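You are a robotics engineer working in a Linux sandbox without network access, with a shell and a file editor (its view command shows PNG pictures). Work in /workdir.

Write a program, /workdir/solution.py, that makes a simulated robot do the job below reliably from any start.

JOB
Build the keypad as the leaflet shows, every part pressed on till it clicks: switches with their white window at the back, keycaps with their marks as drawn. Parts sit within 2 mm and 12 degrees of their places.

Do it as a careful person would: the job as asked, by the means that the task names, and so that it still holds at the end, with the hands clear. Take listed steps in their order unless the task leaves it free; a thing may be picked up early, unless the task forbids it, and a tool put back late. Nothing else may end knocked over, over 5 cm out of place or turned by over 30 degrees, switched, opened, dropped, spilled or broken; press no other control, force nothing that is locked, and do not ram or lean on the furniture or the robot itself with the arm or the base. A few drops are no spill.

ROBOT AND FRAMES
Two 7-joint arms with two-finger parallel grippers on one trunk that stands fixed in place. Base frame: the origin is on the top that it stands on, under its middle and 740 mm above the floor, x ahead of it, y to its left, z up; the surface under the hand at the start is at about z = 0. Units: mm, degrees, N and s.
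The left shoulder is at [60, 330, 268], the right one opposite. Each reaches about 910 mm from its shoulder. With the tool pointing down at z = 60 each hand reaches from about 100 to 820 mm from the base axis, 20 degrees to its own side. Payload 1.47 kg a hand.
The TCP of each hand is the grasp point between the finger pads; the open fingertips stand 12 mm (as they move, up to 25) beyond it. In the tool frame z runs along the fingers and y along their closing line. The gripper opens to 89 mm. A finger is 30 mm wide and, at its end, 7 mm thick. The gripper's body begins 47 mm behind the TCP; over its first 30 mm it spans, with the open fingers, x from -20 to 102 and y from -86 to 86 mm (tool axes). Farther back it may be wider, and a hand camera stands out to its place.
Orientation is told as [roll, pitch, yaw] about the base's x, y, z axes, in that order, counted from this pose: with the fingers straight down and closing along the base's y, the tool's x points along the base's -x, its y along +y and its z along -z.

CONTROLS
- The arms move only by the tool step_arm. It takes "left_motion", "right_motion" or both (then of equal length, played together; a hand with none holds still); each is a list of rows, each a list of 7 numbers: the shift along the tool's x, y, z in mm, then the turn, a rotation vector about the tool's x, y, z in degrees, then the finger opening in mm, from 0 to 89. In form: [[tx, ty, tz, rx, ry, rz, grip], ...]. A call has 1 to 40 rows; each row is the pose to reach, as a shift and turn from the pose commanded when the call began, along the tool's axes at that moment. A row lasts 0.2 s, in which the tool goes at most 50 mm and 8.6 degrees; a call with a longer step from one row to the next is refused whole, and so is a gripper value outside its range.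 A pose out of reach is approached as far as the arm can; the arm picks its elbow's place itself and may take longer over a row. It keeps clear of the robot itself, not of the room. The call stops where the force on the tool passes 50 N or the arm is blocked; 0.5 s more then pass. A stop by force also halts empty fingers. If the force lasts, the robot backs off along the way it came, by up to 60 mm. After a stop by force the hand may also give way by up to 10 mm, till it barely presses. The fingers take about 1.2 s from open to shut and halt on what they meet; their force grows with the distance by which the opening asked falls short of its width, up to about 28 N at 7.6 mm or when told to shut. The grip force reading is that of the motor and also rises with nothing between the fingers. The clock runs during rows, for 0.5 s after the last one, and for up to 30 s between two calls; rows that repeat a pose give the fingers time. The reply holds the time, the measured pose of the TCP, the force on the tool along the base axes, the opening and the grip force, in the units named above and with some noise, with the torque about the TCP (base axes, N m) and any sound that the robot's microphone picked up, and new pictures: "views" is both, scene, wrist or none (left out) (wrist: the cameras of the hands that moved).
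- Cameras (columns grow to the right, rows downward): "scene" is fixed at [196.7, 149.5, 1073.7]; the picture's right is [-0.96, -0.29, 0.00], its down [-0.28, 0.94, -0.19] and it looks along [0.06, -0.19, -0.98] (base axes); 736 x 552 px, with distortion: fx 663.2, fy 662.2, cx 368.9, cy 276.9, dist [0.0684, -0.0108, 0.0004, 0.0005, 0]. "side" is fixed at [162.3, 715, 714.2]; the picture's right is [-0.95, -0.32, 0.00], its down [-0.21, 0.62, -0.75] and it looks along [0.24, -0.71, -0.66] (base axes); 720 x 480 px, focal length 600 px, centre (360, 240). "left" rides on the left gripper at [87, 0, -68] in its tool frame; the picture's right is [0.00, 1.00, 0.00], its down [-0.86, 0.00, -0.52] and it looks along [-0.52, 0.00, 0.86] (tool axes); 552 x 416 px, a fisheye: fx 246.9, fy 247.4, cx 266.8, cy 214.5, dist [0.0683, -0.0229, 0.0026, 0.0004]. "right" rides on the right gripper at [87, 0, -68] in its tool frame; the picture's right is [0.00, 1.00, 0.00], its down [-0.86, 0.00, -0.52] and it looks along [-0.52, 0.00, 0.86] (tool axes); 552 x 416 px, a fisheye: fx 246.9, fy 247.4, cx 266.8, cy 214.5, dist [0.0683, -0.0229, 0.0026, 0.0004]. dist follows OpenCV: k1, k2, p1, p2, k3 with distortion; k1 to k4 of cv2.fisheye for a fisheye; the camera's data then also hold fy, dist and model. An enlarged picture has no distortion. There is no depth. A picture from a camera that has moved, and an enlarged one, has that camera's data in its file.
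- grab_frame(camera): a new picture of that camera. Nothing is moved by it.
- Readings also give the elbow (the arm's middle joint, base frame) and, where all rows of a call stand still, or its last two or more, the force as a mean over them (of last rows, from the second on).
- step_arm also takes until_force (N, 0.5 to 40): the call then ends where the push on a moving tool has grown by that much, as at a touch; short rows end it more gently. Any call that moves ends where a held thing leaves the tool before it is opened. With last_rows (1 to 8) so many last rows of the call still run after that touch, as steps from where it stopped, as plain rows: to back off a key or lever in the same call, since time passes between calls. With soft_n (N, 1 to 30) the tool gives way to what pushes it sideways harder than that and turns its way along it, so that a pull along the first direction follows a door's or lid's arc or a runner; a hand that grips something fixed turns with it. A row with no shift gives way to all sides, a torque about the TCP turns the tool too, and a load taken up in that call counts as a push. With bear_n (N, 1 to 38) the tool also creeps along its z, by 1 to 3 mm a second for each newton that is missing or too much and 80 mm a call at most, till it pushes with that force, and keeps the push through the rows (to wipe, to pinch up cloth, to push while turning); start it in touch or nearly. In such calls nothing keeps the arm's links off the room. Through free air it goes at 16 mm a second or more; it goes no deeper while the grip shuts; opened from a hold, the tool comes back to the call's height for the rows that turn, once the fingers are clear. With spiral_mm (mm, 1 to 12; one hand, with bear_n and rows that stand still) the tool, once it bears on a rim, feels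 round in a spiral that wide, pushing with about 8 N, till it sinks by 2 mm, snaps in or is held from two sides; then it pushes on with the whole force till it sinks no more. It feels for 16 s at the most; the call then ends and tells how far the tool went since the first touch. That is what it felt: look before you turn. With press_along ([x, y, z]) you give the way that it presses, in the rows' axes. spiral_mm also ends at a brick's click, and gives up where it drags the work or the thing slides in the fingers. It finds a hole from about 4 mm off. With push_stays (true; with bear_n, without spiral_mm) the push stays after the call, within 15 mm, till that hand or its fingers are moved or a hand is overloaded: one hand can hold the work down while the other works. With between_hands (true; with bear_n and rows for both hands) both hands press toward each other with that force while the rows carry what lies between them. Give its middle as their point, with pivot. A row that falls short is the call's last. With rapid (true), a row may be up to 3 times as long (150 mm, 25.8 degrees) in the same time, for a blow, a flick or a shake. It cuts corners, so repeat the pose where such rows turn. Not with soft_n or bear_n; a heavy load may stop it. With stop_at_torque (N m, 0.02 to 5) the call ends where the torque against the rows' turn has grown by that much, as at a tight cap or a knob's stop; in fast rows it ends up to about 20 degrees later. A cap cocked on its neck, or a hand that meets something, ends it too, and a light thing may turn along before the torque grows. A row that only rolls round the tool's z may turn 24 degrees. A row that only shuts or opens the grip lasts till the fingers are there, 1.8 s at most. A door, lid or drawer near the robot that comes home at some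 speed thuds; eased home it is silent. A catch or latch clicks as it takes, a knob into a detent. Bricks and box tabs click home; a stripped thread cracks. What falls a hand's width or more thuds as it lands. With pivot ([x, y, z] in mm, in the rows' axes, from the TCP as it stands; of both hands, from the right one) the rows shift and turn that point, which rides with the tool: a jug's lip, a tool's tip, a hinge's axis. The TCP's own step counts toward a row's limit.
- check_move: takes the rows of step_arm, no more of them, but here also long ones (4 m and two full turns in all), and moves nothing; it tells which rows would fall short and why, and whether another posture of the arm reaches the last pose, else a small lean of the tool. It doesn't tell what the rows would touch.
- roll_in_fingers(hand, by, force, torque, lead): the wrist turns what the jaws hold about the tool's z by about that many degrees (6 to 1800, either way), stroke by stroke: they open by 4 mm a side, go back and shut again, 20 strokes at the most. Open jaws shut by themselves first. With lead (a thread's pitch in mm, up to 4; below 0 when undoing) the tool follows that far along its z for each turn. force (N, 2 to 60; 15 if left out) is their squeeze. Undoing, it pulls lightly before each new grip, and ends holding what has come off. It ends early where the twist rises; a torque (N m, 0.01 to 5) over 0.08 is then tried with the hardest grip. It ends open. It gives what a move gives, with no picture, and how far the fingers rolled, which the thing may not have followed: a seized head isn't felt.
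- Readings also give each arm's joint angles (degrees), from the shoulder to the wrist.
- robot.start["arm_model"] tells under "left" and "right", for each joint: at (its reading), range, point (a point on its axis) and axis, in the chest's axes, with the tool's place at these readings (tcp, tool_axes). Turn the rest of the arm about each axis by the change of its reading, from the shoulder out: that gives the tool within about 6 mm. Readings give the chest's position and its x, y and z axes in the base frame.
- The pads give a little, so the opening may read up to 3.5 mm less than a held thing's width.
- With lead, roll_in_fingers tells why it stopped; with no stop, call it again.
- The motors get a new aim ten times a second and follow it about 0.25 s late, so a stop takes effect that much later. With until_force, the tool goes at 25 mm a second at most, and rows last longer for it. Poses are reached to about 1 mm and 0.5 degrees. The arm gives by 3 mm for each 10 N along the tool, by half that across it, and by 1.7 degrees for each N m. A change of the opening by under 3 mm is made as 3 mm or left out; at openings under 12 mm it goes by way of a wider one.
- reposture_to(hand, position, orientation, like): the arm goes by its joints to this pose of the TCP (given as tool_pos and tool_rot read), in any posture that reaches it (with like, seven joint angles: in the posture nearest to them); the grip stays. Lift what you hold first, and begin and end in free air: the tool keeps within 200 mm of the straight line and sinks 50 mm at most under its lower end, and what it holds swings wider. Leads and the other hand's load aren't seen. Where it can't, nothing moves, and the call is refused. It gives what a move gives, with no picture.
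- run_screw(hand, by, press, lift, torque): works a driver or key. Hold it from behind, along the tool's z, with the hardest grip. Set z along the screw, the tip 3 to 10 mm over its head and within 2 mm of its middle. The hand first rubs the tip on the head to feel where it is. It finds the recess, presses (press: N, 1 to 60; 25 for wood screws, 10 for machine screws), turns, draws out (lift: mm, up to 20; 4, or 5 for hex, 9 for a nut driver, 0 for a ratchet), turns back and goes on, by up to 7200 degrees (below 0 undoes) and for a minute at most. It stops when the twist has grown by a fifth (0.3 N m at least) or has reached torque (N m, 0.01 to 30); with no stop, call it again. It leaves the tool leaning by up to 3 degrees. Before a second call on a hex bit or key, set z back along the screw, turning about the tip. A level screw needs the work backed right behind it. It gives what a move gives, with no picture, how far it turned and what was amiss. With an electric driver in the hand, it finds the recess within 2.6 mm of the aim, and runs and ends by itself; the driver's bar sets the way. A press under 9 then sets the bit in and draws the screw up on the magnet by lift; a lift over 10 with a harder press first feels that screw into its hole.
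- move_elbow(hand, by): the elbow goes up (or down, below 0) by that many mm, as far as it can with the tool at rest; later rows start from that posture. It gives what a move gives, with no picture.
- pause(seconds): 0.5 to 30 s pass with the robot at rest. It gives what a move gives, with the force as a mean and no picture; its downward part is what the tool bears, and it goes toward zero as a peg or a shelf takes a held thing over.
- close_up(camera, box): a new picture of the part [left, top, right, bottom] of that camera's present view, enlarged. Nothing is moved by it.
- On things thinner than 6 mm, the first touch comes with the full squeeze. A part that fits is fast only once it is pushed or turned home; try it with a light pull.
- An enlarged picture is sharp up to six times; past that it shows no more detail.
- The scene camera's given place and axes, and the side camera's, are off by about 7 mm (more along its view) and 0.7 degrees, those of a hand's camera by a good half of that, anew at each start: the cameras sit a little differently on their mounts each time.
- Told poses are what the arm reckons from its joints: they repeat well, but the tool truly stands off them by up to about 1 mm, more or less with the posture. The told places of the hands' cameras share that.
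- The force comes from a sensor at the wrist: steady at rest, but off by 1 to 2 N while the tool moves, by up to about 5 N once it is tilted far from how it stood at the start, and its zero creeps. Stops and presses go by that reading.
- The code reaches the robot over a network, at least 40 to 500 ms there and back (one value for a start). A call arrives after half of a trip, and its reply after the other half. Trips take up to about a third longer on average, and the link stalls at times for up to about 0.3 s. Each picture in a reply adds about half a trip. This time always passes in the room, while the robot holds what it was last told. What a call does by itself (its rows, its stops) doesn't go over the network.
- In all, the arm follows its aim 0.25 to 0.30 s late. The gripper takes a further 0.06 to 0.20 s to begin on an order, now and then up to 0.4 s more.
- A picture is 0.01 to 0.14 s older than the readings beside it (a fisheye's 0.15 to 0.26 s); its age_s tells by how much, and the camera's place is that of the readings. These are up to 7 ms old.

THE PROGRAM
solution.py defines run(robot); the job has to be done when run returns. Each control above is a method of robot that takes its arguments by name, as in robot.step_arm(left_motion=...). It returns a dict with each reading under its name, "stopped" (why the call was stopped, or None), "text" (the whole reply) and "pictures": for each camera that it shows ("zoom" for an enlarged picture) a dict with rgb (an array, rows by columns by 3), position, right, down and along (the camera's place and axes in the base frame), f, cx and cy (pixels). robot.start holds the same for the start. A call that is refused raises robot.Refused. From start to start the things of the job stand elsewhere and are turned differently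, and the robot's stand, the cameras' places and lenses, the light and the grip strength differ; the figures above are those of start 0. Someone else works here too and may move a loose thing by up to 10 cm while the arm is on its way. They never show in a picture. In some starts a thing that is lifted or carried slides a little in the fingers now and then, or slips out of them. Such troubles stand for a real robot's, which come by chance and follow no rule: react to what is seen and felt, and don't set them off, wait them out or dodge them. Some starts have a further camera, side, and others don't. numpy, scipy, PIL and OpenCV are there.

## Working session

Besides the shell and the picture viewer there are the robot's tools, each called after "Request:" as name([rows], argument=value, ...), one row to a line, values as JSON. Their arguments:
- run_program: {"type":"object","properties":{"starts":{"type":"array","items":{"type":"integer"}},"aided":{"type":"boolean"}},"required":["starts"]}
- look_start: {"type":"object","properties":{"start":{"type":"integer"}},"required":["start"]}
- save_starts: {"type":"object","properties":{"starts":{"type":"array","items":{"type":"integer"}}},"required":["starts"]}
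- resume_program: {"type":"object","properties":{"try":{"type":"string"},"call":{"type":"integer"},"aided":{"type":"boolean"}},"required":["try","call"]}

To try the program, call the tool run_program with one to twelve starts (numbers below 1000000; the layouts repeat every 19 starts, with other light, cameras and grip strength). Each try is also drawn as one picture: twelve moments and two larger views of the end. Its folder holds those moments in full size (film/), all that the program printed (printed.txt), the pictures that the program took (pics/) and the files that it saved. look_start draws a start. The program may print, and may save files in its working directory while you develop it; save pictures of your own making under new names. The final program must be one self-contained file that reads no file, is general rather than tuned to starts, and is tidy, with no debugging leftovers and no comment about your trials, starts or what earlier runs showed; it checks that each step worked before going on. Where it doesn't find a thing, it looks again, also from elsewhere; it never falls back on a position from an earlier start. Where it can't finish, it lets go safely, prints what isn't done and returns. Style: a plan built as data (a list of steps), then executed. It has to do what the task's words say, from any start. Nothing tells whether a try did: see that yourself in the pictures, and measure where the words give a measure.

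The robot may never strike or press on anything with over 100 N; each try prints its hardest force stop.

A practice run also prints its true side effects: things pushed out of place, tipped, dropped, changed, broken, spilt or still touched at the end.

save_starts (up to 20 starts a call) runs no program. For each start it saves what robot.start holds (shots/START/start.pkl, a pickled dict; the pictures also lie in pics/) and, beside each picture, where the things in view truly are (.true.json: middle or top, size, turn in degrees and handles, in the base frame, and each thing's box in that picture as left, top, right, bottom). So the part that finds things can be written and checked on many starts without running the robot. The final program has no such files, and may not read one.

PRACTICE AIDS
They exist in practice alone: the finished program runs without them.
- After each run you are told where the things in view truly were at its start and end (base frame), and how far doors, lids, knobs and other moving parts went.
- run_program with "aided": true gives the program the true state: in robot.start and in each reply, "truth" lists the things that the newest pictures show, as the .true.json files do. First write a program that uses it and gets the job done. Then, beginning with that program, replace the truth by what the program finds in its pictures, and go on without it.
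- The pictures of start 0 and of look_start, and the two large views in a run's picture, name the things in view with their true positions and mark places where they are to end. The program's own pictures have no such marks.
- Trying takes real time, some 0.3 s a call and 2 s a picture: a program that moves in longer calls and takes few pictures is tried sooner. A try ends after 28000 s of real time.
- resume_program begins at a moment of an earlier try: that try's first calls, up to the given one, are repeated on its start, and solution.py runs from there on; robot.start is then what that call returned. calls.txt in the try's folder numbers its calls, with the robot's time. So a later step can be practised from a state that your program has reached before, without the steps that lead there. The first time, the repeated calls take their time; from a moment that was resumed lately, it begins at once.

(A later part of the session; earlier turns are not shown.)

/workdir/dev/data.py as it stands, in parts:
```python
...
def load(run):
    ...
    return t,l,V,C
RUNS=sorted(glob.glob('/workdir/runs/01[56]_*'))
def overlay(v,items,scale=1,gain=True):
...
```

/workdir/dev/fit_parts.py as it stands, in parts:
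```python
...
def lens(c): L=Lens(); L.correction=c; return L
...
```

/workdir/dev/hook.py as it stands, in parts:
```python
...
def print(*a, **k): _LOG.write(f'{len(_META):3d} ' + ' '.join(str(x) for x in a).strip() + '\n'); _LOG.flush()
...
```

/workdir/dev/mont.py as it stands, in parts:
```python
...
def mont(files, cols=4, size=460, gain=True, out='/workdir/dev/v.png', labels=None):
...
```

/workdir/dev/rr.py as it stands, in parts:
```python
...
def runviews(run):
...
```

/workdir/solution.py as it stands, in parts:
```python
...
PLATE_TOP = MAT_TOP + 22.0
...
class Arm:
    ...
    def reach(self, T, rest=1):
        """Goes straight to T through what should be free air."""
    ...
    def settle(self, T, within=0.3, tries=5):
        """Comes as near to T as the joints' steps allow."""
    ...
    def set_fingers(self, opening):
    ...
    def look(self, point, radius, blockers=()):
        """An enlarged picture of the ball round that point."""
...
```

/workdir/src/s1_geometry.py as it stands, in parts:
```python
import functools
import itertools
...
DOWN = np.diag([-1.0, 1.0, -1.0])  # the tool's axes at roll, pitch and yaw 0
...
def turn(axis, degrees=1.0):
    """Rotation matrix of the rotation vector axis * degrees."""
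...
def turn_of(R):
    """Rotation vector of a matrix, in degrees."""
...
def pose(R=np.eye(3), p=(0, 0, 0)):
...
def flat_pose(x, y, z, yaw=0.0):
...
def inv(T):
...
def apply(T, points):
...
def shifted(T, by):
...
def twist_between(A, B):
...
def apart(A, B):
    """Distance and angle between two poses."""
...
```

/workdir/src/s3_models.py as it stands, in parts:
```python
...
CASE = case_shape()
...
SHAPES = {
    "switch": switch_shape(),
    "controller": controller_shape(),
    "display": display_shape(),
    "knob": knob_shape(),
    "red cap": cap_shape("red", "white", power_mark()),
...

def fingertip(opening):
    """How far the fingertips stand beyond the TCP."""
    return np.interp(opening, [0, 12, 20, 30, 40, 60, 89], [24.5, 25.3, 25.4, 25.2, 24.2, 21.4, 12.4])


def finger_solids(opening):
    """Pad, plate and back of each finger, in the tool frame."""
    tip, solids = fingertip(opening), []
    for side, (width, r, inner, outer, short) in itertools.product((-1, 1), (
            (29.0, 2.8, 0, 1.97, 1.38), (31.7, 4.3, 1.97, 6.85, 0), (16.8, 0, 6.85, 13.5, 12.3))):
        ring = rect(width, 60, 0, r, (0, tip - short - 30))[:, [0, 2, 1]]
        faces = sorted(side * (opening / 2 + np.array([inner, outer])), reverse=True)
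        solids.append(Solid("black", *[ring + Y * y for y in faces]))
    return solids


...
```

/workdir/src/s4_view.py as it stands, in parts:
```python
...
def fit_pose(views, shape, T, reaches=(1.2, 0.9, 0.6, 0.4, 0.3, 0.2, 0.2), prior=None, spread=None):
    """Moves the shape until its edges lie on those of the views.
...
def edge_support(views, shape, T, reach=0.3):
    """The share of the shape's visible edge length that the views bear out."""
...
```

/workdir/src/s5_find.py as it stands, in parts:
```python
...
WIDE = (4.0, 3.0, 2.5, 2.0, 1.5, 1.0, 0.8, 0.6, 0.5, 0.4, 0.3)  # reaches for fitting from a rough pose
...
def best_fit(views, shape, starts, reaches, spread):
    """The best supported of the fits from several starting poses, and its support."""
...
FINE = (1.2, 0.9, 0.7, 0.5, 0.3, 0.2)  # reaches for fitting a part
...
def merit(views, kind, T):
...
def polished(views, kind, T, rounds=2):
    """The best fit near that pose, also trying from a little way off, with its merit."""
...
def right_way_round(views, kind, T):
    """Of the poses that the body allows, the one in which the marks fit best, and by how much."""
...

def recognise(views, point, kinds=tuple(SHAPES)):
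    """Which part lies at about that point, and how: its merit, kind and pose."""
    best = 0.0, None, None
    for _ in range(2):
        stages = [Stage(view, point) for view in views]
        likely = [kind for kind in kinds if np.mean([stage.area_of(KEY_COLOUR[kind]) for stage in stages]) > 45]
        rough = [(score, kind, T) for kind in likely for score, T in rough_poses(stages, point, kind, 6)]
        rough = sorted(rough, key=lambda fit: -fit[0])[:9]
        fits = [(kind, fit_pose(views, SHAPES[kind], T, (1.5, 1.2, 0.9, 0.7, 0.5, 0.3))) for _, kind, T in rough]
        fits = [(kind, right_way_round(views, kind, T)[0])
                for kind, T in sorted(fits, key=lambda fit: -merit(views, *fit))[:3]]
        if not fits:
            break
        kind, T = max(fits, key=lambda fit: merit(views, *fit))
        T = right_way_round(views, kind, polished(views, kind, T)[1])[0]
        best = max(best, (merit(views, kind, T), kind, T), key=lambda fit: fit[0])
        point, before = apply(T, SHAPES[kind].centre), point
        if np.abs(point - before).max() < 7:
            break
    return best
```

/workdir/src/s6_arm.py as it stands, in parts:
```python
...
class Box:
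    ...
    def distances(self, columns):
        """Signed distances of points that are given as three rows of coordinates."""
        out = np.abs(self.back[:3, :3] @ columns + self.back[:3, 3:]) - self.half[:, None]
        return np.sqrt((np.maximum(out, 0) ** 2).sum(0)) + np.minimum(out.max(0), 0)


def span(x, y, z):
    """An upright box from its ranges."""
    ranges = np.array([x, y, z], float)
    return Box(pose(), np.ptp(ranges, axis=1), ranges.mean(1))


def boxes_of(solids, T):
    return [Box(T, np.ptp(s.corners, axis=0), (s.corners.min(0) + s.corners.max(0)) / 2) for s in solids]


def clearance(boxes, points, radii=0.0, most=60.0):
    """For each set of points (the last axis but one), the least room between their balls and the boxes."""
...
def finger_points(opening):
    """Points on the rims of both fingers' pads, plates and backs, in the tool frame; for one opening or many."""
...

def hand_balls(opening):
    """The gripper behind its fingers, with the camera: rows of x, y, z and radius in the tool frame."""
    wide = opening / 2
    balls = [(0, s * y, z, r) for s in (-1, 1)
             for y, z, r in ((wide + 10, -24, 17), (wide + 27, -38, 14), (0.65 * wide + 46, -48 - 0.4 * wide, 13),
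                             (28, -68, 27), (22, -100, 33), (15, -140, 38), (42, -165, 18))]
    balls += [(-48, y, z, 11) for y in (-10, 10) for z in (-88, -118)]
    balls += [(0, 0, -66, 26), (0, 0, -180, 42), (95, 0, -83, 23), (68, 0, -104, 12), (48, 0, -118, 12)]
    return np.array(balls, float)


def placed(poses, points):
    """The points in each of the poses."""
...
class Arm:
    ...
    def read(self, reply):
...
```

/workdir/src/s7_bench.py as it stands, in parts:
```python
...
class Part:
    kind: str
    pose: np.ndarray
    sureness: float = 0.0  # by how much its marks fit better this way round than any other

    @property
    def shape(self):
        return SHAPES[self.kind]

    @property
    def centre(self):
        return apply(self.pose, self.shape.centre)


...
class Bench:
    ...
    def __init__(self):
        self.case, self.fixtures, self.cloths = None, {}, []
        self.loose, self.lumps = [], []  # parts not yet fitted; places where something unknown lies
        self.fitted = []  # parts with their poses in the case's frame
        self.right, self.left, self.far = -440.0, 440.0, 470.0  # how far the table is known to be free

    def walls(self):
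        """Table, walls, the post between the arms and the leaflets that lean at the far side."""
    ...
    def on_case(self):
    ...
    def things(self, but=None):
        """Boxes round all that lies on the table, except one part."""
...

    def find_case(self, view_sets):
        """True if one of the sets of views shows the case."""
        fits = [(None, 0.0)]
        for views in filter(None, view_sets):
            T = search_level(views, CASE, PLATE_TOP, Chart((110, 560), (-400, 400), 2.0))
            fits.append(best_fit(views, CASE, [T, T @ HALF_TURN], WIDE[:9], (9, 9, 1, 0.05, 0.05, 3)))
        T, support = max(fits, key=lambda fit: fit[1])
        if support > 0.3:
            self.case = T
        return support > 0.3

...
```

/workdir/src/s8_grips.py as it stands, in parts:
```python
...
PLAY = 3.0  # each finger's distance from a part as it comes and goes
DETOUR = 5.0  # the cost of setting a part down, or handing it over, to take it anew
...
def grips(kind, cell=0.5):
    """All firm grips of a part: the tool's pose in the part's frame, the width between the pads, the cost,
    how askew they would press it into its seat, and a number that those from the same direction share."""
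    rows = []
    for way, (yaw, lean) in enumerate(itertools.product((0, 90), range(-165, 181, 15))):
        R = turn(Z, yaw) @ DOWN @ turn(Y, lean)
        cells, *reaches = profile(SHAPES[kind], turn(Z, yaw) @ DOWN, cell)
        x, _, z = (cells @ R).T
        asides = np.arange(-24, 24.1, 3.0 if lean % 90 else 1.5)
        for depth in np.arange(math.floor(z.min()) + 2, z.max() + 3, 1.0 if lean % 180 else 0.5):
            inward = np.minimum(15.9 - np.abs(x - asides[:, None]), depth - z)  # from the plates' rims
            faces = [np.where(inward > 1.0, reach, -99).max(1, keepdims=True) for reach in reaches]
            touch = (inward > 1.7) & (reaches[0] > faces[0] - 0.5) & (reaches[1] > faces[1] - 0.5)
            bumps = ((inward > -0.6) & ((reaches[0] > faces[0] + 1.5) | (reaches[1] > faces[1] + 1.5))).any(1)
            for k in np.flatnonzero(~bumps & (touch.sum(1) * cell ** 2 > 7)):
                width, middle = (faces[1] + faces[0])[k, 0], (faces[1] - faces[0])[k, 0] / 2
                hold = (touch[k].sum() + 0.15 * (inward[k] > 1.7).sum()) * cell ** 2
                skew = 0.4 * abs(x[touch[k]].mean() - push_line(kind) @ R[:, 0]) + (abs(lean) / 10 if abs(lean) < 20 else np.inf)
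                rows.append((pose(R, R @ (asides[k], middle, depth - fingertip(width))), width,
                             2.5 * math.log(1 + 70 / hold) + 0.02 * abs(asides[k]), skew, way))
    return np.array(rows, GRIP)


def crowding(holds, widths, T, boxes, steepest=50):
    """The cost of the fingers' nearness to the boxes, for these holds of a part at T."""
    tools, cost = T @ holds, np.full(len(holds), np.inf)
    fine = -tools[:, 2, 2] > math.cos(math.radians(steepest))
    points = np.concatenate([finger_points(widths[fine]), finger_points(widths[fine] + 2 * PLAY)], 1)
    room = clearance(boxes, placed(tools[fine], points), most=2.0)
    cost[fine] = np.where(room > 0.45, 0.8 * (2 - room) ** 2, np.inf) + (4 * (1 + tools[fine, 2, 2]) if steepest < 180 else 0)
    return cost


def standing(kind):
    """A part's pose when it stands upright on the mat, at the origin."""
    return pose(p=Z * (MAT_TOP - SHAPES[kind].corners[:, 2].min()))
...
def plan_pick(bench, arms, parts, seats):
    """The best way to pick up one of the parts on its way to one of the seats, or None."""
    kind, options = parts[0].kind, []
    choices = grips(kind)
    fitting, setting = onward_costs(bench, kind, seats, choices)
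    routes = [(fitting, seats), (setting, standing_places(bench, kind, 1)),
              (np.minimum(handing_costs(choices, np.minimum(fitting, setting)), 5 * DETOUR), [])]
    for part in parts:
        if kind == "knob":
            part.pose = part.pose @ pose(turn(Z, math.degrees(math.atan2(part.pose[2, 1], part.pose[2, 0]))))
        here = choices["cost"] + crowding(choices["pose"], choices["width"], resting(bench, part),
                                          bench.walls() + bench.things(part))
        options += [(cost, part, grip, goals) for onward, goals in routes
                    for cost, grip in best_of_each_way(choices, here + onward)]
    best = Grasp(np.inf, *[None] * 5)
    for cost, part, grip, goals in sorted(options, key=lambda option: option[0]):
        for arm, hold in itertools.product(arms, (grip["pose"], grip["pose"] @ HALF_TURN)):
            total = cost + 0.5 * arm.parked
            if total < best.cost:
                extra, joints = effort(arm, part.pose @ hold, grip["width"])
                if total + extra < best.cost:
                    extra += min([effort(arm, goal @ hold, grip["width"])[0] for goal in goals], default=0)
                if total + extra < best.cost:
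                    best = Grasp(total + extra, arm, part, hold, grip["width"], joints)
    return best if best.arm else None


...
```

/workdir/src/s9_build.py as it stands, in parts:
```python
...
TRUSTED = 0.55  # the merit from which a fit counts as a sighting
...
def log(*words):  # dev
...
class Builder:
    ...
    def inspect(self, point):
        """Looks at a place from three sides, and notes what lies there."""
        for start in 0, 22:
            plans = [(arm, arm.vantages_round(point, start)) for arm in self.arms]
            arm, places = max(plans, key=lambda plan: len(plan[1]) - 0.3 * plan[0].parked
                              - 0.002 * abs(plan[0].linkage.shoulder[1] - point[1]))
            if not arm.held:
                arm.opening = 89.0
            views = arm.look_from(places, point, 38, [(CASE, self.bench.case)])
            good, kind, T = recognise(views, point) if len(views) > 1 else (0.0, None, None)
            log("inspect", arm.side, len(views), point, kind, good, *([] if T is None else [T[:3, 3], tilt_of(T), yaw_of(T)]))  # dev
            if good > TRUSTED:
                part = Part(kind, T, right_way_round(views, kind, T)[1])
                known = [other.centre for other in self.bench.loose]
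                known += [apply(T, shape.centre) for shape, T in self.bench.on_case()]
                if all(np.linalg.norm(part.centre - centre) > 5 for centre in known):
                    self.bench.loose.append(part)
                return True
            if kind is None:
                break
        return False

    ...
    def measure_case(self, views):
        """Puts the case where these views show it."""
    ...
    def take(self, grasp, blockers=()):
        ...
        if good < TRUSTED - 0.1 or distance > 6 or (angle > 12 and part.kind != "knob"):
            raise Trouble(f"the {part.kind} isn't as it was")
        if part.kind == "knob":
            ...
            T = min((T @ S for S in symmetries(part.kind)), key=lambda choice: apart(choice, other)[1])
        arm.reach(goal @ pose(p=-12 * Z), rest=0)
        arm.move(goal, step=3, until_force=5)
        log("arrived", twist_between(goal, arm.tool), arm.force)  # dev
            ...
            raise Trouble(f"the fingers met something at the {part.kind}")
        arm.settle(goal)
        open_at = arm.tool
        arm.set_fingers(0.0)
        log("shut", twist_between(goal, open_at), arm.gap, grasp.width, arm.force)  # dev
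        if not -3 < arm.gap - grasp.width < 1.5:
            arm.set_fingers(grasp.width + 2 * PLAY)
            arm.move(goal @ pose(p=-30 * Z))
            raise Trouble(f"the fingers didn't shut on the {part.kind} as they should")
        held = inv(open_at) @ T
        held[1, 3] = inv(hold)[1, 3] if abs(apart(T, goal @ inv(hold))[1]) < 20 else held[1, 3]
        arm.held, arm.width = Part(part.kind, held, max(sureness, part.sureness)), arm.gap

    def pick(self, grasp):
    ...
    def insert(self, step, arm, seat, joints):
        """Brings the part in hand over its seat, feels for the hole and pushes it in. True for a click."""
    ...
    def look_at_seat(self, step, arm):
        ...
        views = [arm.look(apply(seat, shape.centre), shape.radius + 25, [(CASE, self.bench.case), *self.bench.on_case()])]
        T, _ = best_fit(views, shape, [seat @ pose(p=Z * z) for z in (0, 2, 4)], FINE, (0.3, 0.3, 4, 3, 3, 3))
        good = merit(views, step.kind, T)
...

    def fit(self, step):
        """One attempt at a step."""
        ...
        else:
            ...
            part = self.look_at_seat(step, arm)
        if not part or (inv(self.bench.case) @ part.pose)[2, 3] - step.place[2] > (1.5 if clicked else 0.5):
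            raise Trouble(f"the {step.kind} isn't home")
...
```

View /workdir/dev/v.png

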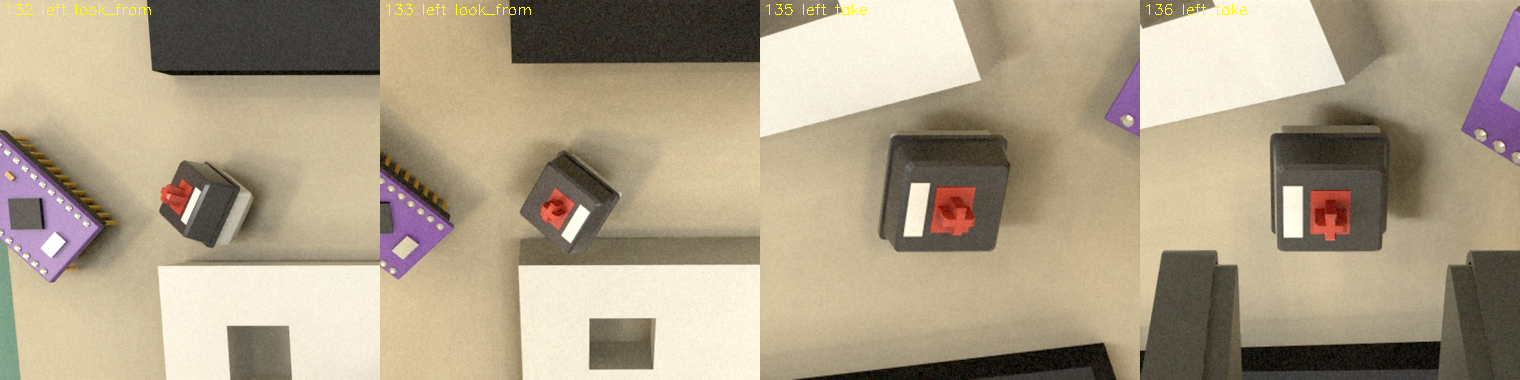

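```bash
cd /workdir/dev; cat > q1.py <<'E'
from rr import *
M,get=runviews('/workdir/runs/016_start17')
T=M[135]['tool']; print(T)
ctrl=flat_pose(386.91,268.08,15.83,45.57)
for back in (38,38-8.5):
    G=T@pose(p=Z*back); P=apply(G,finger_points(20.38)); B=hand_balls(20.38)
    print(back,'lowest finger pt',P[P[:,2].argmin()],'ctrl',clearance(boxes_of(SHAPES['controller'].solids,ctrl),P),'balls',clearance(boxes_of(SHAPES['controller'].solids,ctrl),apply(G,B[:,:3]),B[:,3]), (apply(G,B[:,:3])[:,2]-B[:,3]).min())
    d=np.min([b.distances(np.float32(P.T)) for b in boxes_of(SHAPES['controller'].solids,ctrl)],0); k=d.argmin(); print(finger_points(20.38)[k],P[k])
E
python q1.py; grep -n "" ../runs/016_start17/calls.txt | sed -n 470,500p | cut -c1-100 | head -5; ls ../runs/016_start17/pics | sed -n 1,10p
```

```text
[[ -0.89   0.39  -0.25 399.3 ]
 [  0.46   0.74  -0.48 259.6 ]
 [ -0.    -0.54  -0.84  69.7 ]
 [  0.     0.     0.     1.  ]]
38 lowest finger pt [400.85 236.15   7.19] ctrl 0.10922456 balls 10.75606918334961 29.97862975201417
[ 8.5  23.69 13.39] [388.06 256.41  13.68]
29.5 lowest finger pt [402.98 240.25  14.33] ctrl 0.004992664 balls 17.389514923095703 37.11539860055669
[15.9  17.09 21.69] [378.98 255.01  17.43]
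470:470 692.8 s close_up
471:471 694.7 s reposture_to
472:472 695.8 s step_arm
473:473 696.0 s close_up
474:474 698.1 s reposture_to
000_left.json
000_left.png
000_right.json
000_right.png
000_scene.json
000_scene.png
000_side.json
000_side.png
005_zoom.json
005_zoom.png
```

```bash
cd /workdir/dev; cat > q2.py <<'E'
from rr import *
M,get=runviews('/workdir/runs/016_start17')
ims=[]
for k in (81,102,108,116):
    v=get(k); kind,h=v.meta['held']; before=v.tool@h; sh=SHAPES[kind]
    spread = np.r_[0.3 + 0.7 * before[2, :3] ** 2, 3, 3, 3]
    T=fit_pose([v],sh,before,FINE,before,spread)
    print(k,twist_between(before,T),merit([v],kind,T),merit([v],kind,before))
    for sp in ((2,2,2,.1,.1,.1),(2,2,2,1,1,1),(2,2,2,5,5,5)):
        U=fit_pose([v],sh,before,FINE,before,sp); print('   ',sp,twist_between(before,U),round(merit([v],kind,U),2))
    s=v.rgb.shape[0]; c=slice(int(s*.2),int(s*.8))
    ims+= [overlay(v,[(sh,T)],2)[2*c.start:2*c.stop,2*c.start:2*c.stop]]
print(M[80]['mount'],M[101]['mount'])
mont(ims,4,420,False)
E
python q2.py
```

```text
81 [ 0.   -0.11 -0.26  0.14 -0.31 -0.12] 0.8269881671891879 0.7546728636109147
    (2, 2, 2, 0.1, 0.1, 0.1) [-0.04 -0.14 -0.26  0.   -0.   -0.  ] 0.83
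    (2, 2, 2, 1, 1, 1) [ 0.04 -0.14 -0.33 -0.03 -0.18 -0.16] 0.83
    (2, 2, 2, 5, 5, 5) [ 0.1  -0.18 -0.36 -0.34 -0.41 -0.5 ] 0.83
102 [ 0.11  0.03 -0.27  0.05 -5.07  0.36] 0.6791265011476332 0.5638510479749232
    (2, 2, 2, 0.1, 0.1, 0.1) [ 0.37  0.   -1.43 -0.    0.    0.  ] 0.67
    (2, 2, 2, 1, 1, 1) [ 0.42 -0.01 -1.42 -0.13 -0.09  0.13] 0.66
    (2, 2, 2, 5, 5, 5) [ 0.9   0.08 -1.01  0.49 -6.76  0.72] 0.7
108 [ 0.05 -0.07 -0.21 -1.08 -5.81  0.12] 0.7068668363008748 0.5749226465571662
    (2, 2, 2, 0.1, 0.1, 0.1) [ 0.19  0.08 -1.23 -0.   -0.    0.  ] 0.67
    (2, 2, 2, 1, 1, 1) [ 0.18  0.06 -1.2  -0.16 -0.14  0.07] 0.67
    (2, 2, 2, 5, 5, 5) [ 0.61  0.   -0.7  -0.78 -7.28  0.28] 0.73
116 [-0.03  0.08 -0.2   0.96 -5.77  0.26] 0.7154505399618036 0.5882345367228904
    (2, 2, 2, 0.1, 0.1, 0.1) [-0.26 -0.03  0.14  0.   -0.    0.  ] 0.6
    (2, 2, 2, 1, 1, 1) [-0.77  0.    0.19  0.19 -0.23 -0.1 ] 0.62
    (2, 2, 2, 5, 5, 5) [-0.55  0.36  0.72  2.93 -7.03  1.16] 0.72
[[ -0.    -0.86  -0.52  83.67]
 [  1.     0.    -0.    -3.68]
 [  0.    -0.52   0.86 -65.5 ]
 [  0.     0.     0.     1.  ]] [[ -0.    -0.85  -0.52  82.97]
 [  1.    -0.     0.     2.71]
 [ -0.    -0.52   0.85 -69.22]
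 [  0.     0.     0.     1.  ]]
```

View /workdir/dev/v.png

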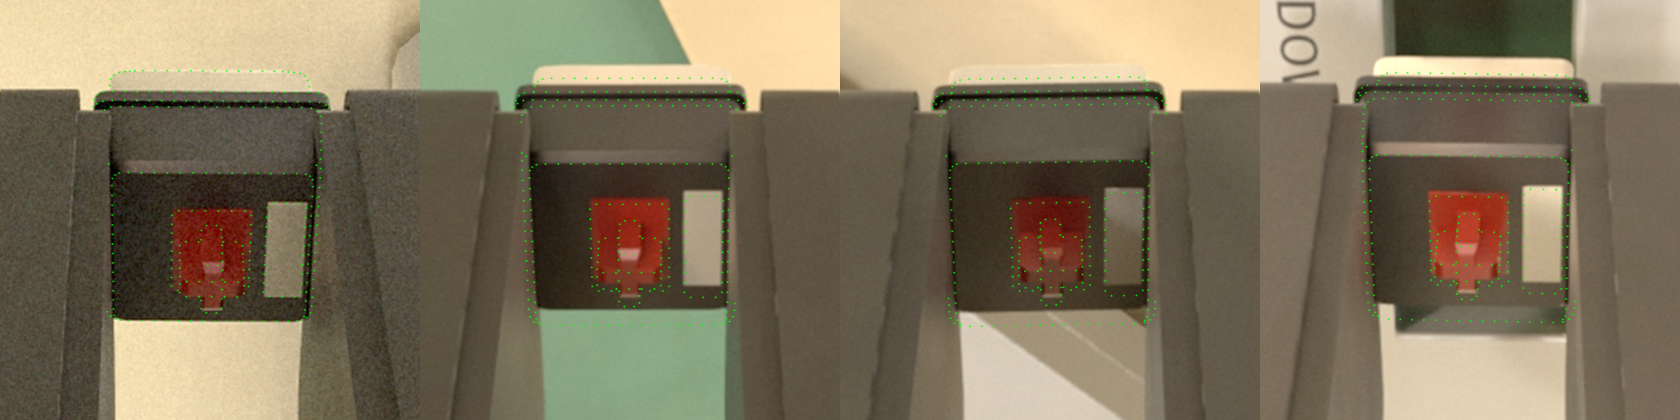

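```bash
cd /workdir/dev; cat t_cal.py; cat > q3.py <<'E'
from rr import *
M,get=runviews('/workdir/runs/016_start17')
case=flat_pose(358.3,-40.3,30,-89.7)
for ks,kf in (((11,12,13,14),15),((16,17,18,19),20)):
    mount=M[25 if kf==20 else 45]['mount']; print(M[kf-1]['side'], 'told->cal', twist_between(M[kf-1]['mount'],mount))
    for k in ks:
        v=get(k); v.lens.mount=mount
        T=fit_pose([v],CASE,case,WIDE+(.2,.2,.2,.2,.2,.2)); print(k,v.rgb.shape,Rotation.from_matrix(v.tool[:3,:3]@DOWN).as_euler('xyz',degrees=True),v.tool[:3,3],twist_between(case,T),round(edge_support([v],CASE,T,.4),2))
    v=get(kf); v.lens.mount=mount; hand=v.blockers[0][0]
    for sp in ((9,9,9,.01,.01,.01),(9,9,9,9,9,9)):
        T=fit_pose([v],hand,v.tool,WIDE[5:]+(.2,)*9,v.tool,sp); print('fingers',twist_between(v.tool,T),edge_support([v],hand,T,.3))
E
python q3.py; python -c "
import pickle;M=pickle.load(open('mounts.pkl','rb'));print([(k[0][-2:],k[1][0],[round(x,2) for x in v[2:]]) for k,v in M.items()])"
```

```text
from data import *
import os
out=pickle.load(open('mounts.pkl','rb')) if len(sys.argv)>1 else {}
for r in RUNS:
    if (r,'left') in out: continue
    t,l,V=load(r); c=[x for x in t if 'case' in x['name']][0]
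    S=[v for v in V if v.tag[0]=='survey' and v.tag[2]==10]
    T=search_level(S,CASE,PLATE_TOP,Chart((100,560),(-300,300),2.0))
    for s in l:
        F=[v for v in V if v.tag==('fingers',89) and v.side==s][0]; CV=[v for v in V if v.tag[0]=='case' and v.side==s]
        m0=l[s].mount.copy(); t0=time.time(); C4,e4=calibrate(l[s],F,[v for v in CV if v.tag[1:] in((0,0),(90,25),(180,0),(270,20))],T); m4=l[s].mount; l[s].mount=m0.copy(); t0=time.time()-t0
        C,e=calibrate(l[s],F,CV,T)
        print(r[-2:],s[0],C[:3,3]-c['centre'],round(yaw_of(C),2),round(tilt_of(C),2),round(e,2),twist_between(m0,l[s].mount),twist_between(m4,l[s].mount),round(t0,1)); out[r,s]=(l[s].mount,C)
pickle.dump(out,open('/workdir/dev/mounts.pkl','wb'))
right told->cal [ 2.27  3.49 -0.48 -0.11  0.02  0.1 ]
11 (552, 552, 3) [0. 0. 0.] [344.9 -35.2 172.9] [ 0.75 -0.88 -0.98  0.26 -0.13 -0.13] 0.72
12 (552, 552, 3) [ 0.3 25.2 90.2] [360.6  10.4 166. ] [ 0.73 -0.81 -0.53  0.19 -0.05 -0.21] 0.86
13 (552, 552, 3) [ -0.2  -0.1 179.9] [375.5 -34.4 172.9] [ 1.25 -1.4  -0.85 -0.15 -0.59 -0.05] 0.77
14 (552, 552, 3) [  0.   20.2 -90.2] [359.4 -68.  169.9] [ 0.18 -2.1  -1.11 -0.21 -0.31 -0.05] 0.82
fingers [ 0.03  0.03 -0.14 -0.   -0.    0.  ] 0.7088188936246754
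fingers [ 0.03 -0.02 -0.16 -0.19 -0.03 -0.08] 0.7192273186798438
left told->cal [-4.24  2.73  3.64  0.11 -0.05  0.09]
16 (552, 552, 3) [-0.2  0.2  0.1] [344.4 -42.2 169.6] [-0.15  0.31  0.08  0.17 -0.05  0.04] 0.82
17 (552, 552, 3) [-0.1 25.2 90. ] [357.7   5.7 161.8] [-0.07  0.26 -0.09  0.1  -0.01  0.01] 0.91
18 (552, 552, 3) [   0.3   -0.2 -179.9] [370.2 -40.5 169.7] [-0.15  0.15 -0.01  0.11 -0.11  0.01] 0.84
19 (552, 552, 3) [  0.1  20.  -89.9] [357.1 -76.2 165.2] [-0.35  0.22 -0.26  0.12  0.01  0.04] 0.86
fingers [-0.06  0.    0.01 -0.    0.    0.  ] 0.7694019393029315
fingers [-0.04  0.02  0.01  0.02  0.26  0.04] 0.7691215282698858
[('57', 'l', []), ('57', 'r', []), ('58', 'l', []), ('58', 'r', []), ('59', 'l', []), ('59', 'r', []), ('61', 'l', []), ('61', 'r', []), ('62', 'l', []), ('62', 'r', []), ('63', 'l', []), ('63', 'r', []), ('64', 'l', []), ('64', 'r', []), ('65', 'l', []), ('65', 'r', []), ('69', 'l', []), ('69', 'r', []), ('73', 'l', []), ('73', 'r', [])]
```

```bash
cd /workdir/dev; cat > q4.py <<'E'
from rr import *
M,get=runviews('/workdir/runs/016_start17')
sh=SHAPES['switch']
def single(v,T0):
    st=[T0@pose(p=p) for p in itertools.product((-1.2,0,1.2),(0,),(-1.2,0,1.2))]
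    fits=[fit_pose([v],sh,T,FINE+(.2,.2,.2),T,(4,4,4,.3,.3,1)) for T in st]; m=[merit([v],'switch',T) for T in fits]; return fits[np.argmax(m)],max(m)
for k in (74,81,88,95,102,108,114):
    a,b,c=get(k-2),get(k-1),get(k); h=c.meta['held'][1]
    G=b.tool@pose(p=38*Z)
    print(k,c.meta['side'],'prior held',h[:3,3],'tool',G[:3,3])
    for v,T0 in ((a,G@h),(b,G@h),(c,c.tool@h)):
        T,m=single(v,T0); ref=c.tool if v is c else G
        print('    ',(inv(ref)@T)[:3,3],round(m,2),twist_between(T0,T)[3:], v.rgb.shape)
E
python q4.py
```

```text
74 left prior held [ 0.32  0.   27.88] tool [408.02  63.61  43.4 ]
     [-0.05  0.59 26.65] 0.85 [ 0.    0.04 -0.07] (552, 552, 3)
     [-0.06  0.25 26.84] 0.85 [ 0.02  0.05 -0.03] (552, 552, 3)
     [ 0.36 -0.27 27.43] 0.83 [ 0.   -0.07 -0.6 ] (552, 552, 3)
81 left prior held [ 4.48  0.   26.87] tool [273.34  74.04  43.  ]
     [ 4.46 -0.25 26.03] 0.85 [0.   0.01 0.02] (552, 552, 3)
     [ 4.32  0.05 26.5 ] 0.82 [-0.    0.   -0.01] (552, 552, 3)
     [ 4.68 -0.11 26.93] 0.83 [ 0.01 -0.   -0.13] (552, 552, 3)
88 left prior held [ 5.91  0.   27.51] tool [287.47 214.53  45.1 ]
     [ 5.48  0.12 26.51] 0.82 [-0.03 -0.02  0.01] (552, 552, 3)
     [ 4.97 -0.17 26.8 ] 0.79 [-0.04  0.01 -0.06] (552, 552, 3)
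     [ 5.42 -0.16 27.31] 0.83 [ 0.07  0.03 -0.99] (552, 552, 3)
95 left prior held [-0.88  0.   26.77] tool [351.63 164.77  45.5 ]
     [ 0.28  1.03 26.71] 0.74 [-0.    0.02 -0.02] (552, 552, 3)
     [ 0.01  0.66 27.03] 0.83 [ 0.01  0.05 -0.04] (552, 552, 3)
     [-0.56 -0.14 26.63] 0.85 [ 0.   -0.03 -0.44] (552, 552, 3)
102 right prior held [ 4.59  0.   26.53] tool [220.18 143.65  42.3 ]
     [ 3.41 -0.68 26.48] 0.81 [ 0.03 -0.01  0.08] (552, 552, 3)
     [ 3.56 -0.63 27.4 ] 0.83 [ 0.06 -0.    0.12] (552, 552, 3)
     [ 4.38  0.   28.43] 0.83 [-0.02  0.06  0.25] (552, 552, 3)
108 right prior held [ 4.52  0.   26.61] tool [474.22   0.46  42.41]
     [ 4.73 -0.34 27.48] 0.85 [ 0.08 -0.02 -0.03] (552, 552, 3)
     [ 5.5  -0.46 27.17] 0.82 [ 0.13 -0.03 -0.13] (552, 552, 3)
     [ 4.69  0.09 28.11] 0.81 [-0.05 -0.01  0.44] (552, 552, 3)
114 right prior held [ 4.21  0.   26.04] tool [474.19  16.23  42.2 ]
     [ 5.13 -0.48 27.29] 0.85 [-0.08  0.01  0.11] (552, 552, 3)
     [ 5.2  -0.84 27.34] 0.85 [-0.07  0.    0.15] (552, 552, 3)
     [ 5.47 -0.04 26.97] 0.82 [ 0.04  0.03 -0.44] (552, 552, 3)
```

```bash
cd /workdir/src; python - <<'E'
import re
def sub(f,a,b,n=1):
    t=open(f).read(); assert t.count(a)>=1,(f,a); open(f,'w').write(t.replace(a,b,n))
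# finger table
sub('s3_models.py','''def fingertip(opening):''','''# A finger's pad, plate and back: width, corner radius, inner and outer face, distance from the tip.
FINGER = (29.0, 2.8, 0, 1.97, 1.38), (31.7, 4.3, 1.97, 6.85, 0), (16.8, 0, 6.85, 13.5, 12.3)


def fingertip(opening):''')
sub('s3_models.py','''itertools.product((-1, 1), (
            (29.0, 2.8, 0, 1.97, 1.38), (31.7, 4.3, 1.97, 6.85, 0), (16.8, 0, 6.85, 13.5, 12.3))):''','itertools.product((-1, 1), FINGER):')
sub('s6_arm.py','''        return np.sqrt((np.maximum(out, 0) ** 2).sum(0)) + np.minimum(out.max(0), 0)
''','''        return np.sqrt((np.maximum(out, 0) ** 2).sum(0)) + np.minimum(out.max(0), 0)

    def edge_points(self, point, reach):
        """Points 2 mm apart on those stretches of the edges that lie within reach of the point."""
        own, found = apply(self.back, point), [np.zeros((0, 3))]
        for axis, signs in itertools.product(range(3), itertools.product((-1, 1), repeat=2)):
            low, high = np.clip(own[axis] + np.array([-reach, reach]), -self.half[axis], self.half[axis])
            line = np.tile(np.insert(signs, axis, 0) * self.half, (2 + int((high - low) / 2), 1))
            line[:, axis] = np.linspace(low, high, len(line))
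            found.append(line[np.linalg.norm(line - own, axis=1) < reach])
        return apply(inv(self.back), np.vstack(found))
''')
sub('s6_arm.py','''def hand_balls(opening):''','''def finger_room(points, widths, play):
    """For each set of points in the tool frame, their least distance from fingers that open from that width by play."""
    x, y, z = np.moveaxis(np.float32(points), -1, 0)
    x, y, back = np.abs(x), np.abs(y) - np.float32(widths)[:, None] / 2, np.float32(fingertip(widths))[:, None] - z
    rooms = [np.hypot(np.maximum(np.hypot(np.maximum(x + r - wide / 2, 0), np.maximum(short + r - back, 0)) - r, 0),
                      np.maximum(np.maximum(inner - y, y - outer - play), 0)) for wide, r, inner, outer, short in FINGER]
    return np.min(rooms, (0, 2), initial=np.inf)


def hand_balls(opening):''')
sub('s8_grips.py','''    room = clearance(boxes, placed(tools[fine], points), most=2.0)
    cost[fine] = np.where(room > 0.45, 0.8 * (2 - room) ** 2, np.inf) + (4 * (1 + tools[fine, 2, 2]) if steepest < 180 else 0)
''','''    room = clearance(boxes, placed(tools[fine], points), most=2.0)
    near = [box.edge_points(T[:3, 3], 48) for box in boxes if box.distances(T[:3, 3:]) < 48]
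    free = tools[fine][room > 0.45]
    edges = (np.vstack([np.zeros((0, 3)), *near]) - free[:, None, :3, 3]) @ free[:, :3, :3]
    room[room > 0.45] = np.minimum(room[room > 0.45], finger_room(edges, widths[fine][room > 0.45], PLAY))
    cost[fine] = np.where(room > 0.45, (2 - room) ** 2, np.inf) + (4 * (1 + tools[fine, 2, 2]) if steepest < 180 else 0)
''')
sub('s8_grips.py','''hold = (touch[k].sum() + 0.15 * (inward[k] > 1.7).sum()) * cell ** 2''','''hold = 1 + ((touch[k] + 0.1) * np.clip(inward[k] - 2.4, 0, 1)).sum() * cell ** 2''')
E
cd ../dev; time python t_grip.py 2>&1 | cut -c1-200
```

```text
== 57 layout 0
switch [256. 295.] t99 r c15.2 w13.6 tip[  0.   0. -15.] lean90 axx tool9 J3,5=47,-44 -> HAND l c1.0 w14.3 tip[6. 0. 2.] lean0 axy tool70 J3,5=5,-41 giver z[-0.7 -0.1 -0.7] J3,5=2,20 2s
switch [405. 101.] t82 l c17.4 w14.4 tip[-0.  -3.5  3.5] lean45 axx tool37 J3,5=-16,-58 -> SETDOWN 1s
display [472. 112.] t3 l c7.4 w10.8 tip[ 0.  -2.5  2. ] lean0 axy tool3 J3,5=-1,-5 1s
== 58 layout 1
switch [247. 370.] t99 l c13.0 w13.6 tip[  6.   0. -15.] lean90 axy tool9 J3,5=-12,157 -> HAND r c0.9 w14.3 tip[6. 0. 2.] lean0 axy tool70 J3,5=-2,-39 giver z[-0.7  0.1 -0.7] J3,5=3,19 2s
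display [434. 121.] t31 r c9.1 w39.9 tip[ 0.  11.1 -5. ] lean15 axx tool16 J3,5=-2,18 1s
control [441. 272.] t1 l c7.2 w17.8 tip[ 6.  0. -3.] lean0 axy tool1 J3,5=11,-2 1s
yellow  [ 176. -226.] t0 l c9.0 w17.0 tip[-1.6  0.   5.6] lean15 axy tool15 J3,5=39,-13 1s
knob [ 373. -324.] t86 r c14.8 w19.7 tip[ 0.   0.  -7.5] lean90 axy tool4 J3,5=4,-9 -> HAND l c1.1 w19.9 tip[0.  0.  9.5] lean0 axx tool70 J3,5=-7,-42 giver z[-0.7 -0.1 -0.7] J3,5=0,21 2s
== 59 layout 2
switch [197. 238.] t33 r c13.2 w15.6 tip[16.3  0.   4.9] lean45 axy tool12 J3,5=30,-16 -> SETDOWN 2s
display [472.  94.] t30 r c7.0 w39.9 tip[ 0.  13.5 -3.5] lean0 axx tool30 J3,5=-7,-11 0s
== 61 layout 4
switch [396. 226.] t99 r c13.4 w13.6 tip[ -0.  -1. -15.] lean90 axx tool9 J3,5=4,6 -> HAND l c1.0 w14.3 tip[6. 0. 2.] lean0 axy tool70 J3,5=5,-41 giver z[-0.7 -0.1 -0.7] J3,5=2,20 2s
display [472. 149.] t4 r c7.6 w10.8 tip[ 0.  -2.5  2. ] lean0 axy tool4 J3,5=1,-6 0s
control [324. 307.] t174 r c13.5 w15.9 tip[ 1.5  0.  -3.5] lean180 axy tool6 J3,5=27,-34 -> HAND l c2.5 w17.8 tip[ 0.   0.  -2.5] lean0 axy tool90 J3,5=-1,102 giver z[-0.  1.  0.] J3,5=1,100 1s
== 62 layout 5
switch [231. 340.] t0 l c8.1 w14.4 tip[4.5 0.  1.5] lean0 axy tool0 J3,5=-53,160 0s
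switch [397. 321.] t99 l c16.6 w13.6 tip[  1.   0. -15.] lean90 axy tool9 J3,5=-27,-159 -> HAND r c1.0 w14.3 tip[6. 0. 2.] lean0 axy tool70 J3,5=4,-41 giver z[-0.7  0.1 -0.7] J3,5=2,20 2s
display [408. 238.] t21 r c13.2 w33.8 tip[0. 3. 2.] lean0 axx tool21 J3,5=2,4 0s
control [435. 390.] t21 l c5.6 w17.8 tip[ 0.  0. -3.] lean0 axy tool21 J3,5=4,31 0s
== 63 layout 6
switch [288. 130.] t0 l c7.5 w14.1 tip[6. 0. 3.] lean0 axy tool0 J3,5=-5,-2 1s
switch [179. 277.] t1 r c10.2 w15.6 tip[ 0.   6.8 -2.3] lean15 axx tool16 J3,5=28,-5 -> SETDOWN 1s
switch [354. 217.] t99 r c12.6 w13.6 tip[  0.   0. -15.] lean90 axy tool9 J3,5=-1,-5 -> HAND l c0.9 w14.3 tip[6. 0. 2.] lean0 axy tool20 J3,5=-3,26 giver z[ 0.4  0.9 -0.3] J3,5=2,-39 2s
display [361. 123.] t31 l c8.0 w39.9 tip[ 0.  13.5 -3.5] lean0 axx tool31 J3,5=-4,-30 0s
control [433. 340.] t23 l c8.4 w17.8 tip[ 0.8  0.  -2.9] lean15 axy tool8 J3,5=8,17 -> SETDOWN 1s
blue ca [ 385. -317.] t40 r c9.3 w17.0 tip[7.4 0.  7.2] lean15 axy tool25 J3,5=-20,40 0s
== 64 layout 7
switch [395. 217.] t0 r c7.8 w14.1 tip[6. 0. 3.] lean0 axy tool0 J3,5=1,-1 0s
switch [289. 287.] t33 l c10.4 w14.1 tip[6. 0. 3.] lean0 axy tool33 J3,5=-3,58 0s
control [405. 300.] t173 l c12.4 w15.9 tip[ 1.5  0.  -3.5] lean180 axy tool7 J3,5=-10,3 -> HAND r c2.5 w17.8 tip[ 0.   0.  -2.5] lean0 axy tool90 J3,5=-0,102 giver z[-0. -1.  0.] J3,5=0,100 1s
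== 65 layout 8
switch [182. 254.] t148 l c11.0 w13.6 tip[-0.  0.  1.] lean180 axy tool32 J3,5=3,19 -> HAND r c2.8 w14.3 tip[6. 0. 2.] lean0 axy tool90 J3,5=9,100 giver z[-0. -1. -0.] J3,5=-1,101 2s
display [399. 114.] t30 l c9.6 w39.9 tip[ 0.  13.5 -2.5] lean0 axx tool30 J3,5=-4,-68 1s
control [484. 184.] t6 r c6.2 w17.8 tip[ 0.  0. -2.] lean0 axy tool6 J3,5=2,0 0s
blue ca [ 350. -368.] t40 r c9.5 w17.0 tip[0.  4.5 3.5] lean0 axx tool40 J3,5=-3,34 -> SETDOWN 1s
yellow  [ 256. -357.] t1 l c7.6 w17.0 tip[1.6 0.  5.6] lean15 axy tool15 J3,5=22,-5 0s
== 69 layout 12
switch [247. 140.] t1 l c7.5 w14.2 tip[6.  0.  2.5] lean0 axy tool1 J3,5=3,2 0s
switch [278. 369.] t147 l c11.3 w13.6 tip[-0. -0.  1.] lean180 axx tool33 J3,5=13,39 -> HAND r c3.2 w14.3 tip[6. 0. 2.] lean0 axy tool90 J3,5=6,75 giver z[ 0.4 -0.9  0. ] J3,5=-4,141 2s
display [484.  63.] t30 r c8.5 w39.9 tip[ 0.  13.7 -6.8] lean15 axx tool15 J3,5=2,10 0s
yellow  [ 196. -268.] t98 l c16.5 w18.0 tip[-0.6  0.  -9.5] lean105 axy tool7 J3,5=50,-39 -> HAND r c1.2 w16.4 tip[0. 0. 6.] lean0 axx tool70 J3,5=-6,-41 giver z[-0.8 -0.1 -0.6] J3,5=-2,32 2s
== 73 layout 16
switch [397. 166.] t99 r c14.0 w13.6 tip[  2.   0. -15.] lean90 axy tool9 J3,5=1,4 -> HAND l c1.0 w14.3 tip[6. 0. 2.] lean0 axy tool70 J3,5=4,-41 giver z[-0.7 -0.1 -0.7] J3,5=2,20 1s
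switch [186. 242.] t128 r c16.9 w13.6 tip[-0.5  0.  -1.9] lean165 axy tool37 J3,5=20,25 -> HAND l c2.2 w14.4 tip[6.  0.  1.5] lean0 axy tool70 J3,5=-5,-40 giver z[-0.4  0.9  0.1] J3,5=-13,81 1s
display [478.  71.] t30 l c7.1 w39.9 tip[ 0.  13.5 -3.5] lean0 axx tool30 J3,5=1,-41 0s
control [468. 251.] t1 l c8.2 w17.8 tip[-16.5   0.   -5.5] lean0 axy tool1 J3,5=1,-3 -> SETDOWN 0s
yellow  [ 188. -300.] t0 l c8.1 w17.5 tip[-7.9  0.   5.2] lean15 axy tool15 J3,5=27,-7 0s
multiprocessing.pool.RemoteTraceback: 
"""
Traceback (most recent call last):
  File "/workdir/dev/t_grip.py", line 22, in job
    cv2.setNumThreads(1); n,B,arms=bench_of(r); o=f'== {n} layout {n%19}\n'
                                   ~~~~~~~~^^^
  File "/workdir/dev/t_grip.py", line 12, in bench_of
    t,l,V,C=loadc(r); S=[v for v in V if v.tag[0]=='survey']; B.case=C; B.find_fixtures(S); B.measure_room(S)
            ~~~~~^^^
  File "/workdir/dev/data.py", line 18, in loadc
    t,l,V=load(run); M=pickle.load(open('/workdir/dev/mounts.pkl','rb'))
          ~~~~^^^^^
  File "/workdir/dev/data.py", line 8, in load
    D=pickle.load(open(run+'/data.pkl','rb')); lens={}
                  ~~~~^^^^^^^^^^^^^^^^^^^^^^
FileNotFoundError: [Errno 2] No such file or directory: '/workdir/runs/016_start10/data.pkl'
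"""

The above exception was the direct cause of the following exception:

Traceback (most recent call last):
  File "/workdir/dev/t_grip.py", line 41, in <module>
    for o in p.imap(job,R): print(o,end='')
             ~~~~~~^^^^^^^
FileNotFoundError: [Errno 2] No such file or directory: '/workdir/runs/016_start10/data.pkl'
real	1m29.395s
user	2m49.790s
sys	0m2.291s
```

```bash
cd /workdir/src; cat > ../dev/ed.py <<'E'
def sub(f,a,b,n=1):
    f='/workdir/src/'+f; t=open(f).read(); assert t.count(a)==1 or (n>1 and t.count(a)>=1),(f,t.count(a),a); open(f,'w').write(t.replace(a,b,n))
E
sed -i "s#runs/01\[56\]_\*#runs/015_*#" ../dev/data.py
python - <<'E'
import sys; sys.path.insert(0,'/workdir/dev')
from ed import sub
sub('s1_geometry.py','import functools','import copy\nimport functools')
sub('s5_find.py','''def recognise(views, point, kinds=tuple(SHAPES)):
    """Which part lies at about that point, and how: its merit, kind and pose."""
    best = 0.0, None, None
''','''def reconciled(views, shape, T):
    """The views, each shifted by the little that the arm's reckoning is off, so that all show the shape at T."""
    views = [copy.copy(view) for view in views]
    for view in views:
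        alone = fit_pose([view], shape, T, FINE, T, (1, 1, 1, 0.05, 0.05, 0.05))
        view.tool = shifted(view.tool, T[:3, 3] - alone[:3, 3])
    return views


def recognise(views, point, kinds=tuple(SHAPES)):
    """Which part lies at about that point, and how: its merit, kind and pose, and how sure its marks make that."""
    best = 0.0, None, None, 0.0
''')
sub('s5_find.py','''        T = right_way_round(views, kind, polished(views, kind, T)[1])[0]
        best = max(best, (merit(views, kind, T), kind, T), key=lambda fit: fit[0])
''','''        T = polished(views, kind, T)[1]
        agreeing = reconciled(views, SHAPES[kind], T)
        T, sureness = right_way_round(agreeing, kind, polished(agreeing, kind, T, 1)[1])
        best = max(best, (merit(agreeing, kind, T), kind, T, sureness), key=lambda fit: fit[0])
''')
sub('s7_bench.py','''    sureness: float = 0.0  # by''','''    merit: float = 1.0
    sureness: float = 0.0  # by''')
sub('s7_bench.py','''        self.fitted = []  # parts with their poses in the case's frame
''','''        self.fitted = []  # parts with their poses in the case's frame
        self.failed_grips = []  # tool poses
''')
sub('s7_bench.py','''    def find_case(self, view_sets):''','''    def is_new(self, part):
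        """Whether a part that seems to be seen can be there, beside the case and the parts already known."""
        known = [other.centre for other in self.loose] + [apply(T, shape.centre) for shape, T in self.on_case()]
        overlap = -clearance(boxes_of(CASE.solids[:1], self.case), apply(part.pose, part.shape.corners))
        return all(np.linalg.norm(part.centre - centre) > 5 for centre in known) and (overlap < 2.5 or part.centre[2] > PLATE_TOP - 3)

    def find_case(self, view_sets):''')
sub('s8_grips.py','''                                          bench.walls() + bench.things(part))
''','''                                          bench.walls() + bench.things(part))
        for failed in bench.failed_grips:
            way = inv(part.pose) @ failed
            alike = (np.abs(choices["pose"][:, :3, 1] @ way[:3, 1]) > 0.9) & (choices["pose"][:, :3, 2] @ way[:3, 2] > 0.98)
            here += DETOUR * alike * np.exp(-np.linalg.norm(choices["pose"][:, :3, 3] - way[:3, 3], axis=1) ** 2 / 72)
''')
sub('s9_build.py','''            good, kind, T = recognise(views, point) if len(views) > 1 else (0.0, None, None)
            log("inspect", arm.side, len(views), point, kind, good, *(''','''            good, kind, T, sureness = recognise(views, point) if len(views) > 1 else (0.0, None, None, 0.0)
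            log("inspect", arm.side, len(views), point, kind, good, sureness, *(''')
sub('s9_build.py','''                part = Part(kind, T, right_way_round(views, kind, T)[1])
                known = [other.centre for other in self.bench.loose]
                known += [apply(T, shape.centre) for shape, T in self.bench.on_case()]
                if all(np.linalg.norm(part.centre - centre) > 5 for centre in known):
                    self.bench.loose.append(part)
''','''                part = Part(kind, T, good, sureness)
                if self.bench.is_new(part):
                    self.bench.loose.append(part)
''')
sub('s9_build.py','''        spread = np.r_[0.3 + 0.7 * before[2, :3] ** 2, 3, 3, 3]
        T = fit_pose(views, part.shape, before, FINE, before, spread)
        good = merit(views, part.kind, T)
        if good < TRUSTED:
            slid = [shifted(before, -Z * way) @ pose(turn(part.pose[1, :3], angle)) for way in (0, 2, 4) for angle in (0, -12, 12)]
            T = best_fit(views, part.shape, slid, FINE, spread)[0]
            good = merit(views, part.kind, T)
        log("held", arm.gap, twist_between(before, T), good)  # dev
''','''        spread, fits = np.r_[0.4 + 0.6 * before[2, :3] ** 2, 1, 1, 1], []
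        for way, angle in itertools.product((0, -1.2, 1.2, 2.5, 4, 6), (0, -6, 6, -13, 13)):
            T = shifted(before, -Z * way) @ pose(turn(part.pose[1, :3], angle))
            T = fit_pose(views, part.shape, T, FINE, T, spread * (1, 1, 1, *[3 if angle else 1] * 3))
            fits.append((merit(views, part.kind, T) - 0.04 * bool(angle) - 0.01 * bool(way), T))
        good, T = max(fits, key=lambda fit: fit[0])
        log("held", arm.gap, (inv(arm.tool) @ T - part.pose)[:3, 3], turn_of((inv(arm.tool) @ T @ inv(part.pose))[:3, :3]), good, [round(float(f[0]), 2) for f in fits[:11:5]])  # dev
''')
sub('s9_build.py','''        arm.settle(goal)
        open_at = arm.tool
        arm.set_fingers(0.0)
''','''        arm.settle(goal)
        open_at = arm.tool
        views.append(arm.look(part.centre, part.shape.radius + 12, blockers))  # dev
        arm.set_fingers(0.0)
        views.append(arm.look(part.centre, part.shape.radius + 12, blockers))  # dev
        log("singles", *[(inv(goal) @ fit_pose([v], part.shape, T, FINE * 2, T, (4, 4, 4, 0.3, 0.3, 0.5)) - inv(goal) @ T)[:3, 3] for v in views])  # dev
''')
sub('s9_build.py','''        held = inv(open_at) @ T
        held[1, 3] = inv(hold)[1, 3] if abs(apart(T, goal @ inv(hold))[1]) < 20 else held[1, 3]
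        arm.held, arm.width = Part(part.kind, held, max(sureness, part.sureness)), arm.gap
''','''        held = shifted(inv(open_at) @ T, -Y * (inv(open_at) @ goal)[1, 3])
        arm.held, arm.width = Part(part.kind, held, good, max(sureness, part.sureness)), arm.gap
        self.bench.failed_grips.pop()
''')
sub('s9_build.py','''        arm.reach(goal @ pose(p=-12 * Z), rest=0)
''','''        self.bench.failed_grips.append(goal)
        arm.reach(goal @ pose(p=-12 * Z), rest=0)
''')
sub('s9_build.py','''> (1.5 if clicked else 0.5):''','''> (2.5 if clicked else 1.5):''')
sub('s9_build.py','''        T, _ = best_fit(views, shape, [seat @''','''        self.measure_case([arm.look(seat[:3, 3], 70, [(shape, seat)])])
        seat = self.bench.case @ pose(p=step.place)
        T, _ = best_fit(views, shape, [seat @''')
E
cd ..; python dev/build.py s9 dev/hook.py; python -c "import ast;ast.parse(open('solution.py').read())"
```

```text
(no output)
```

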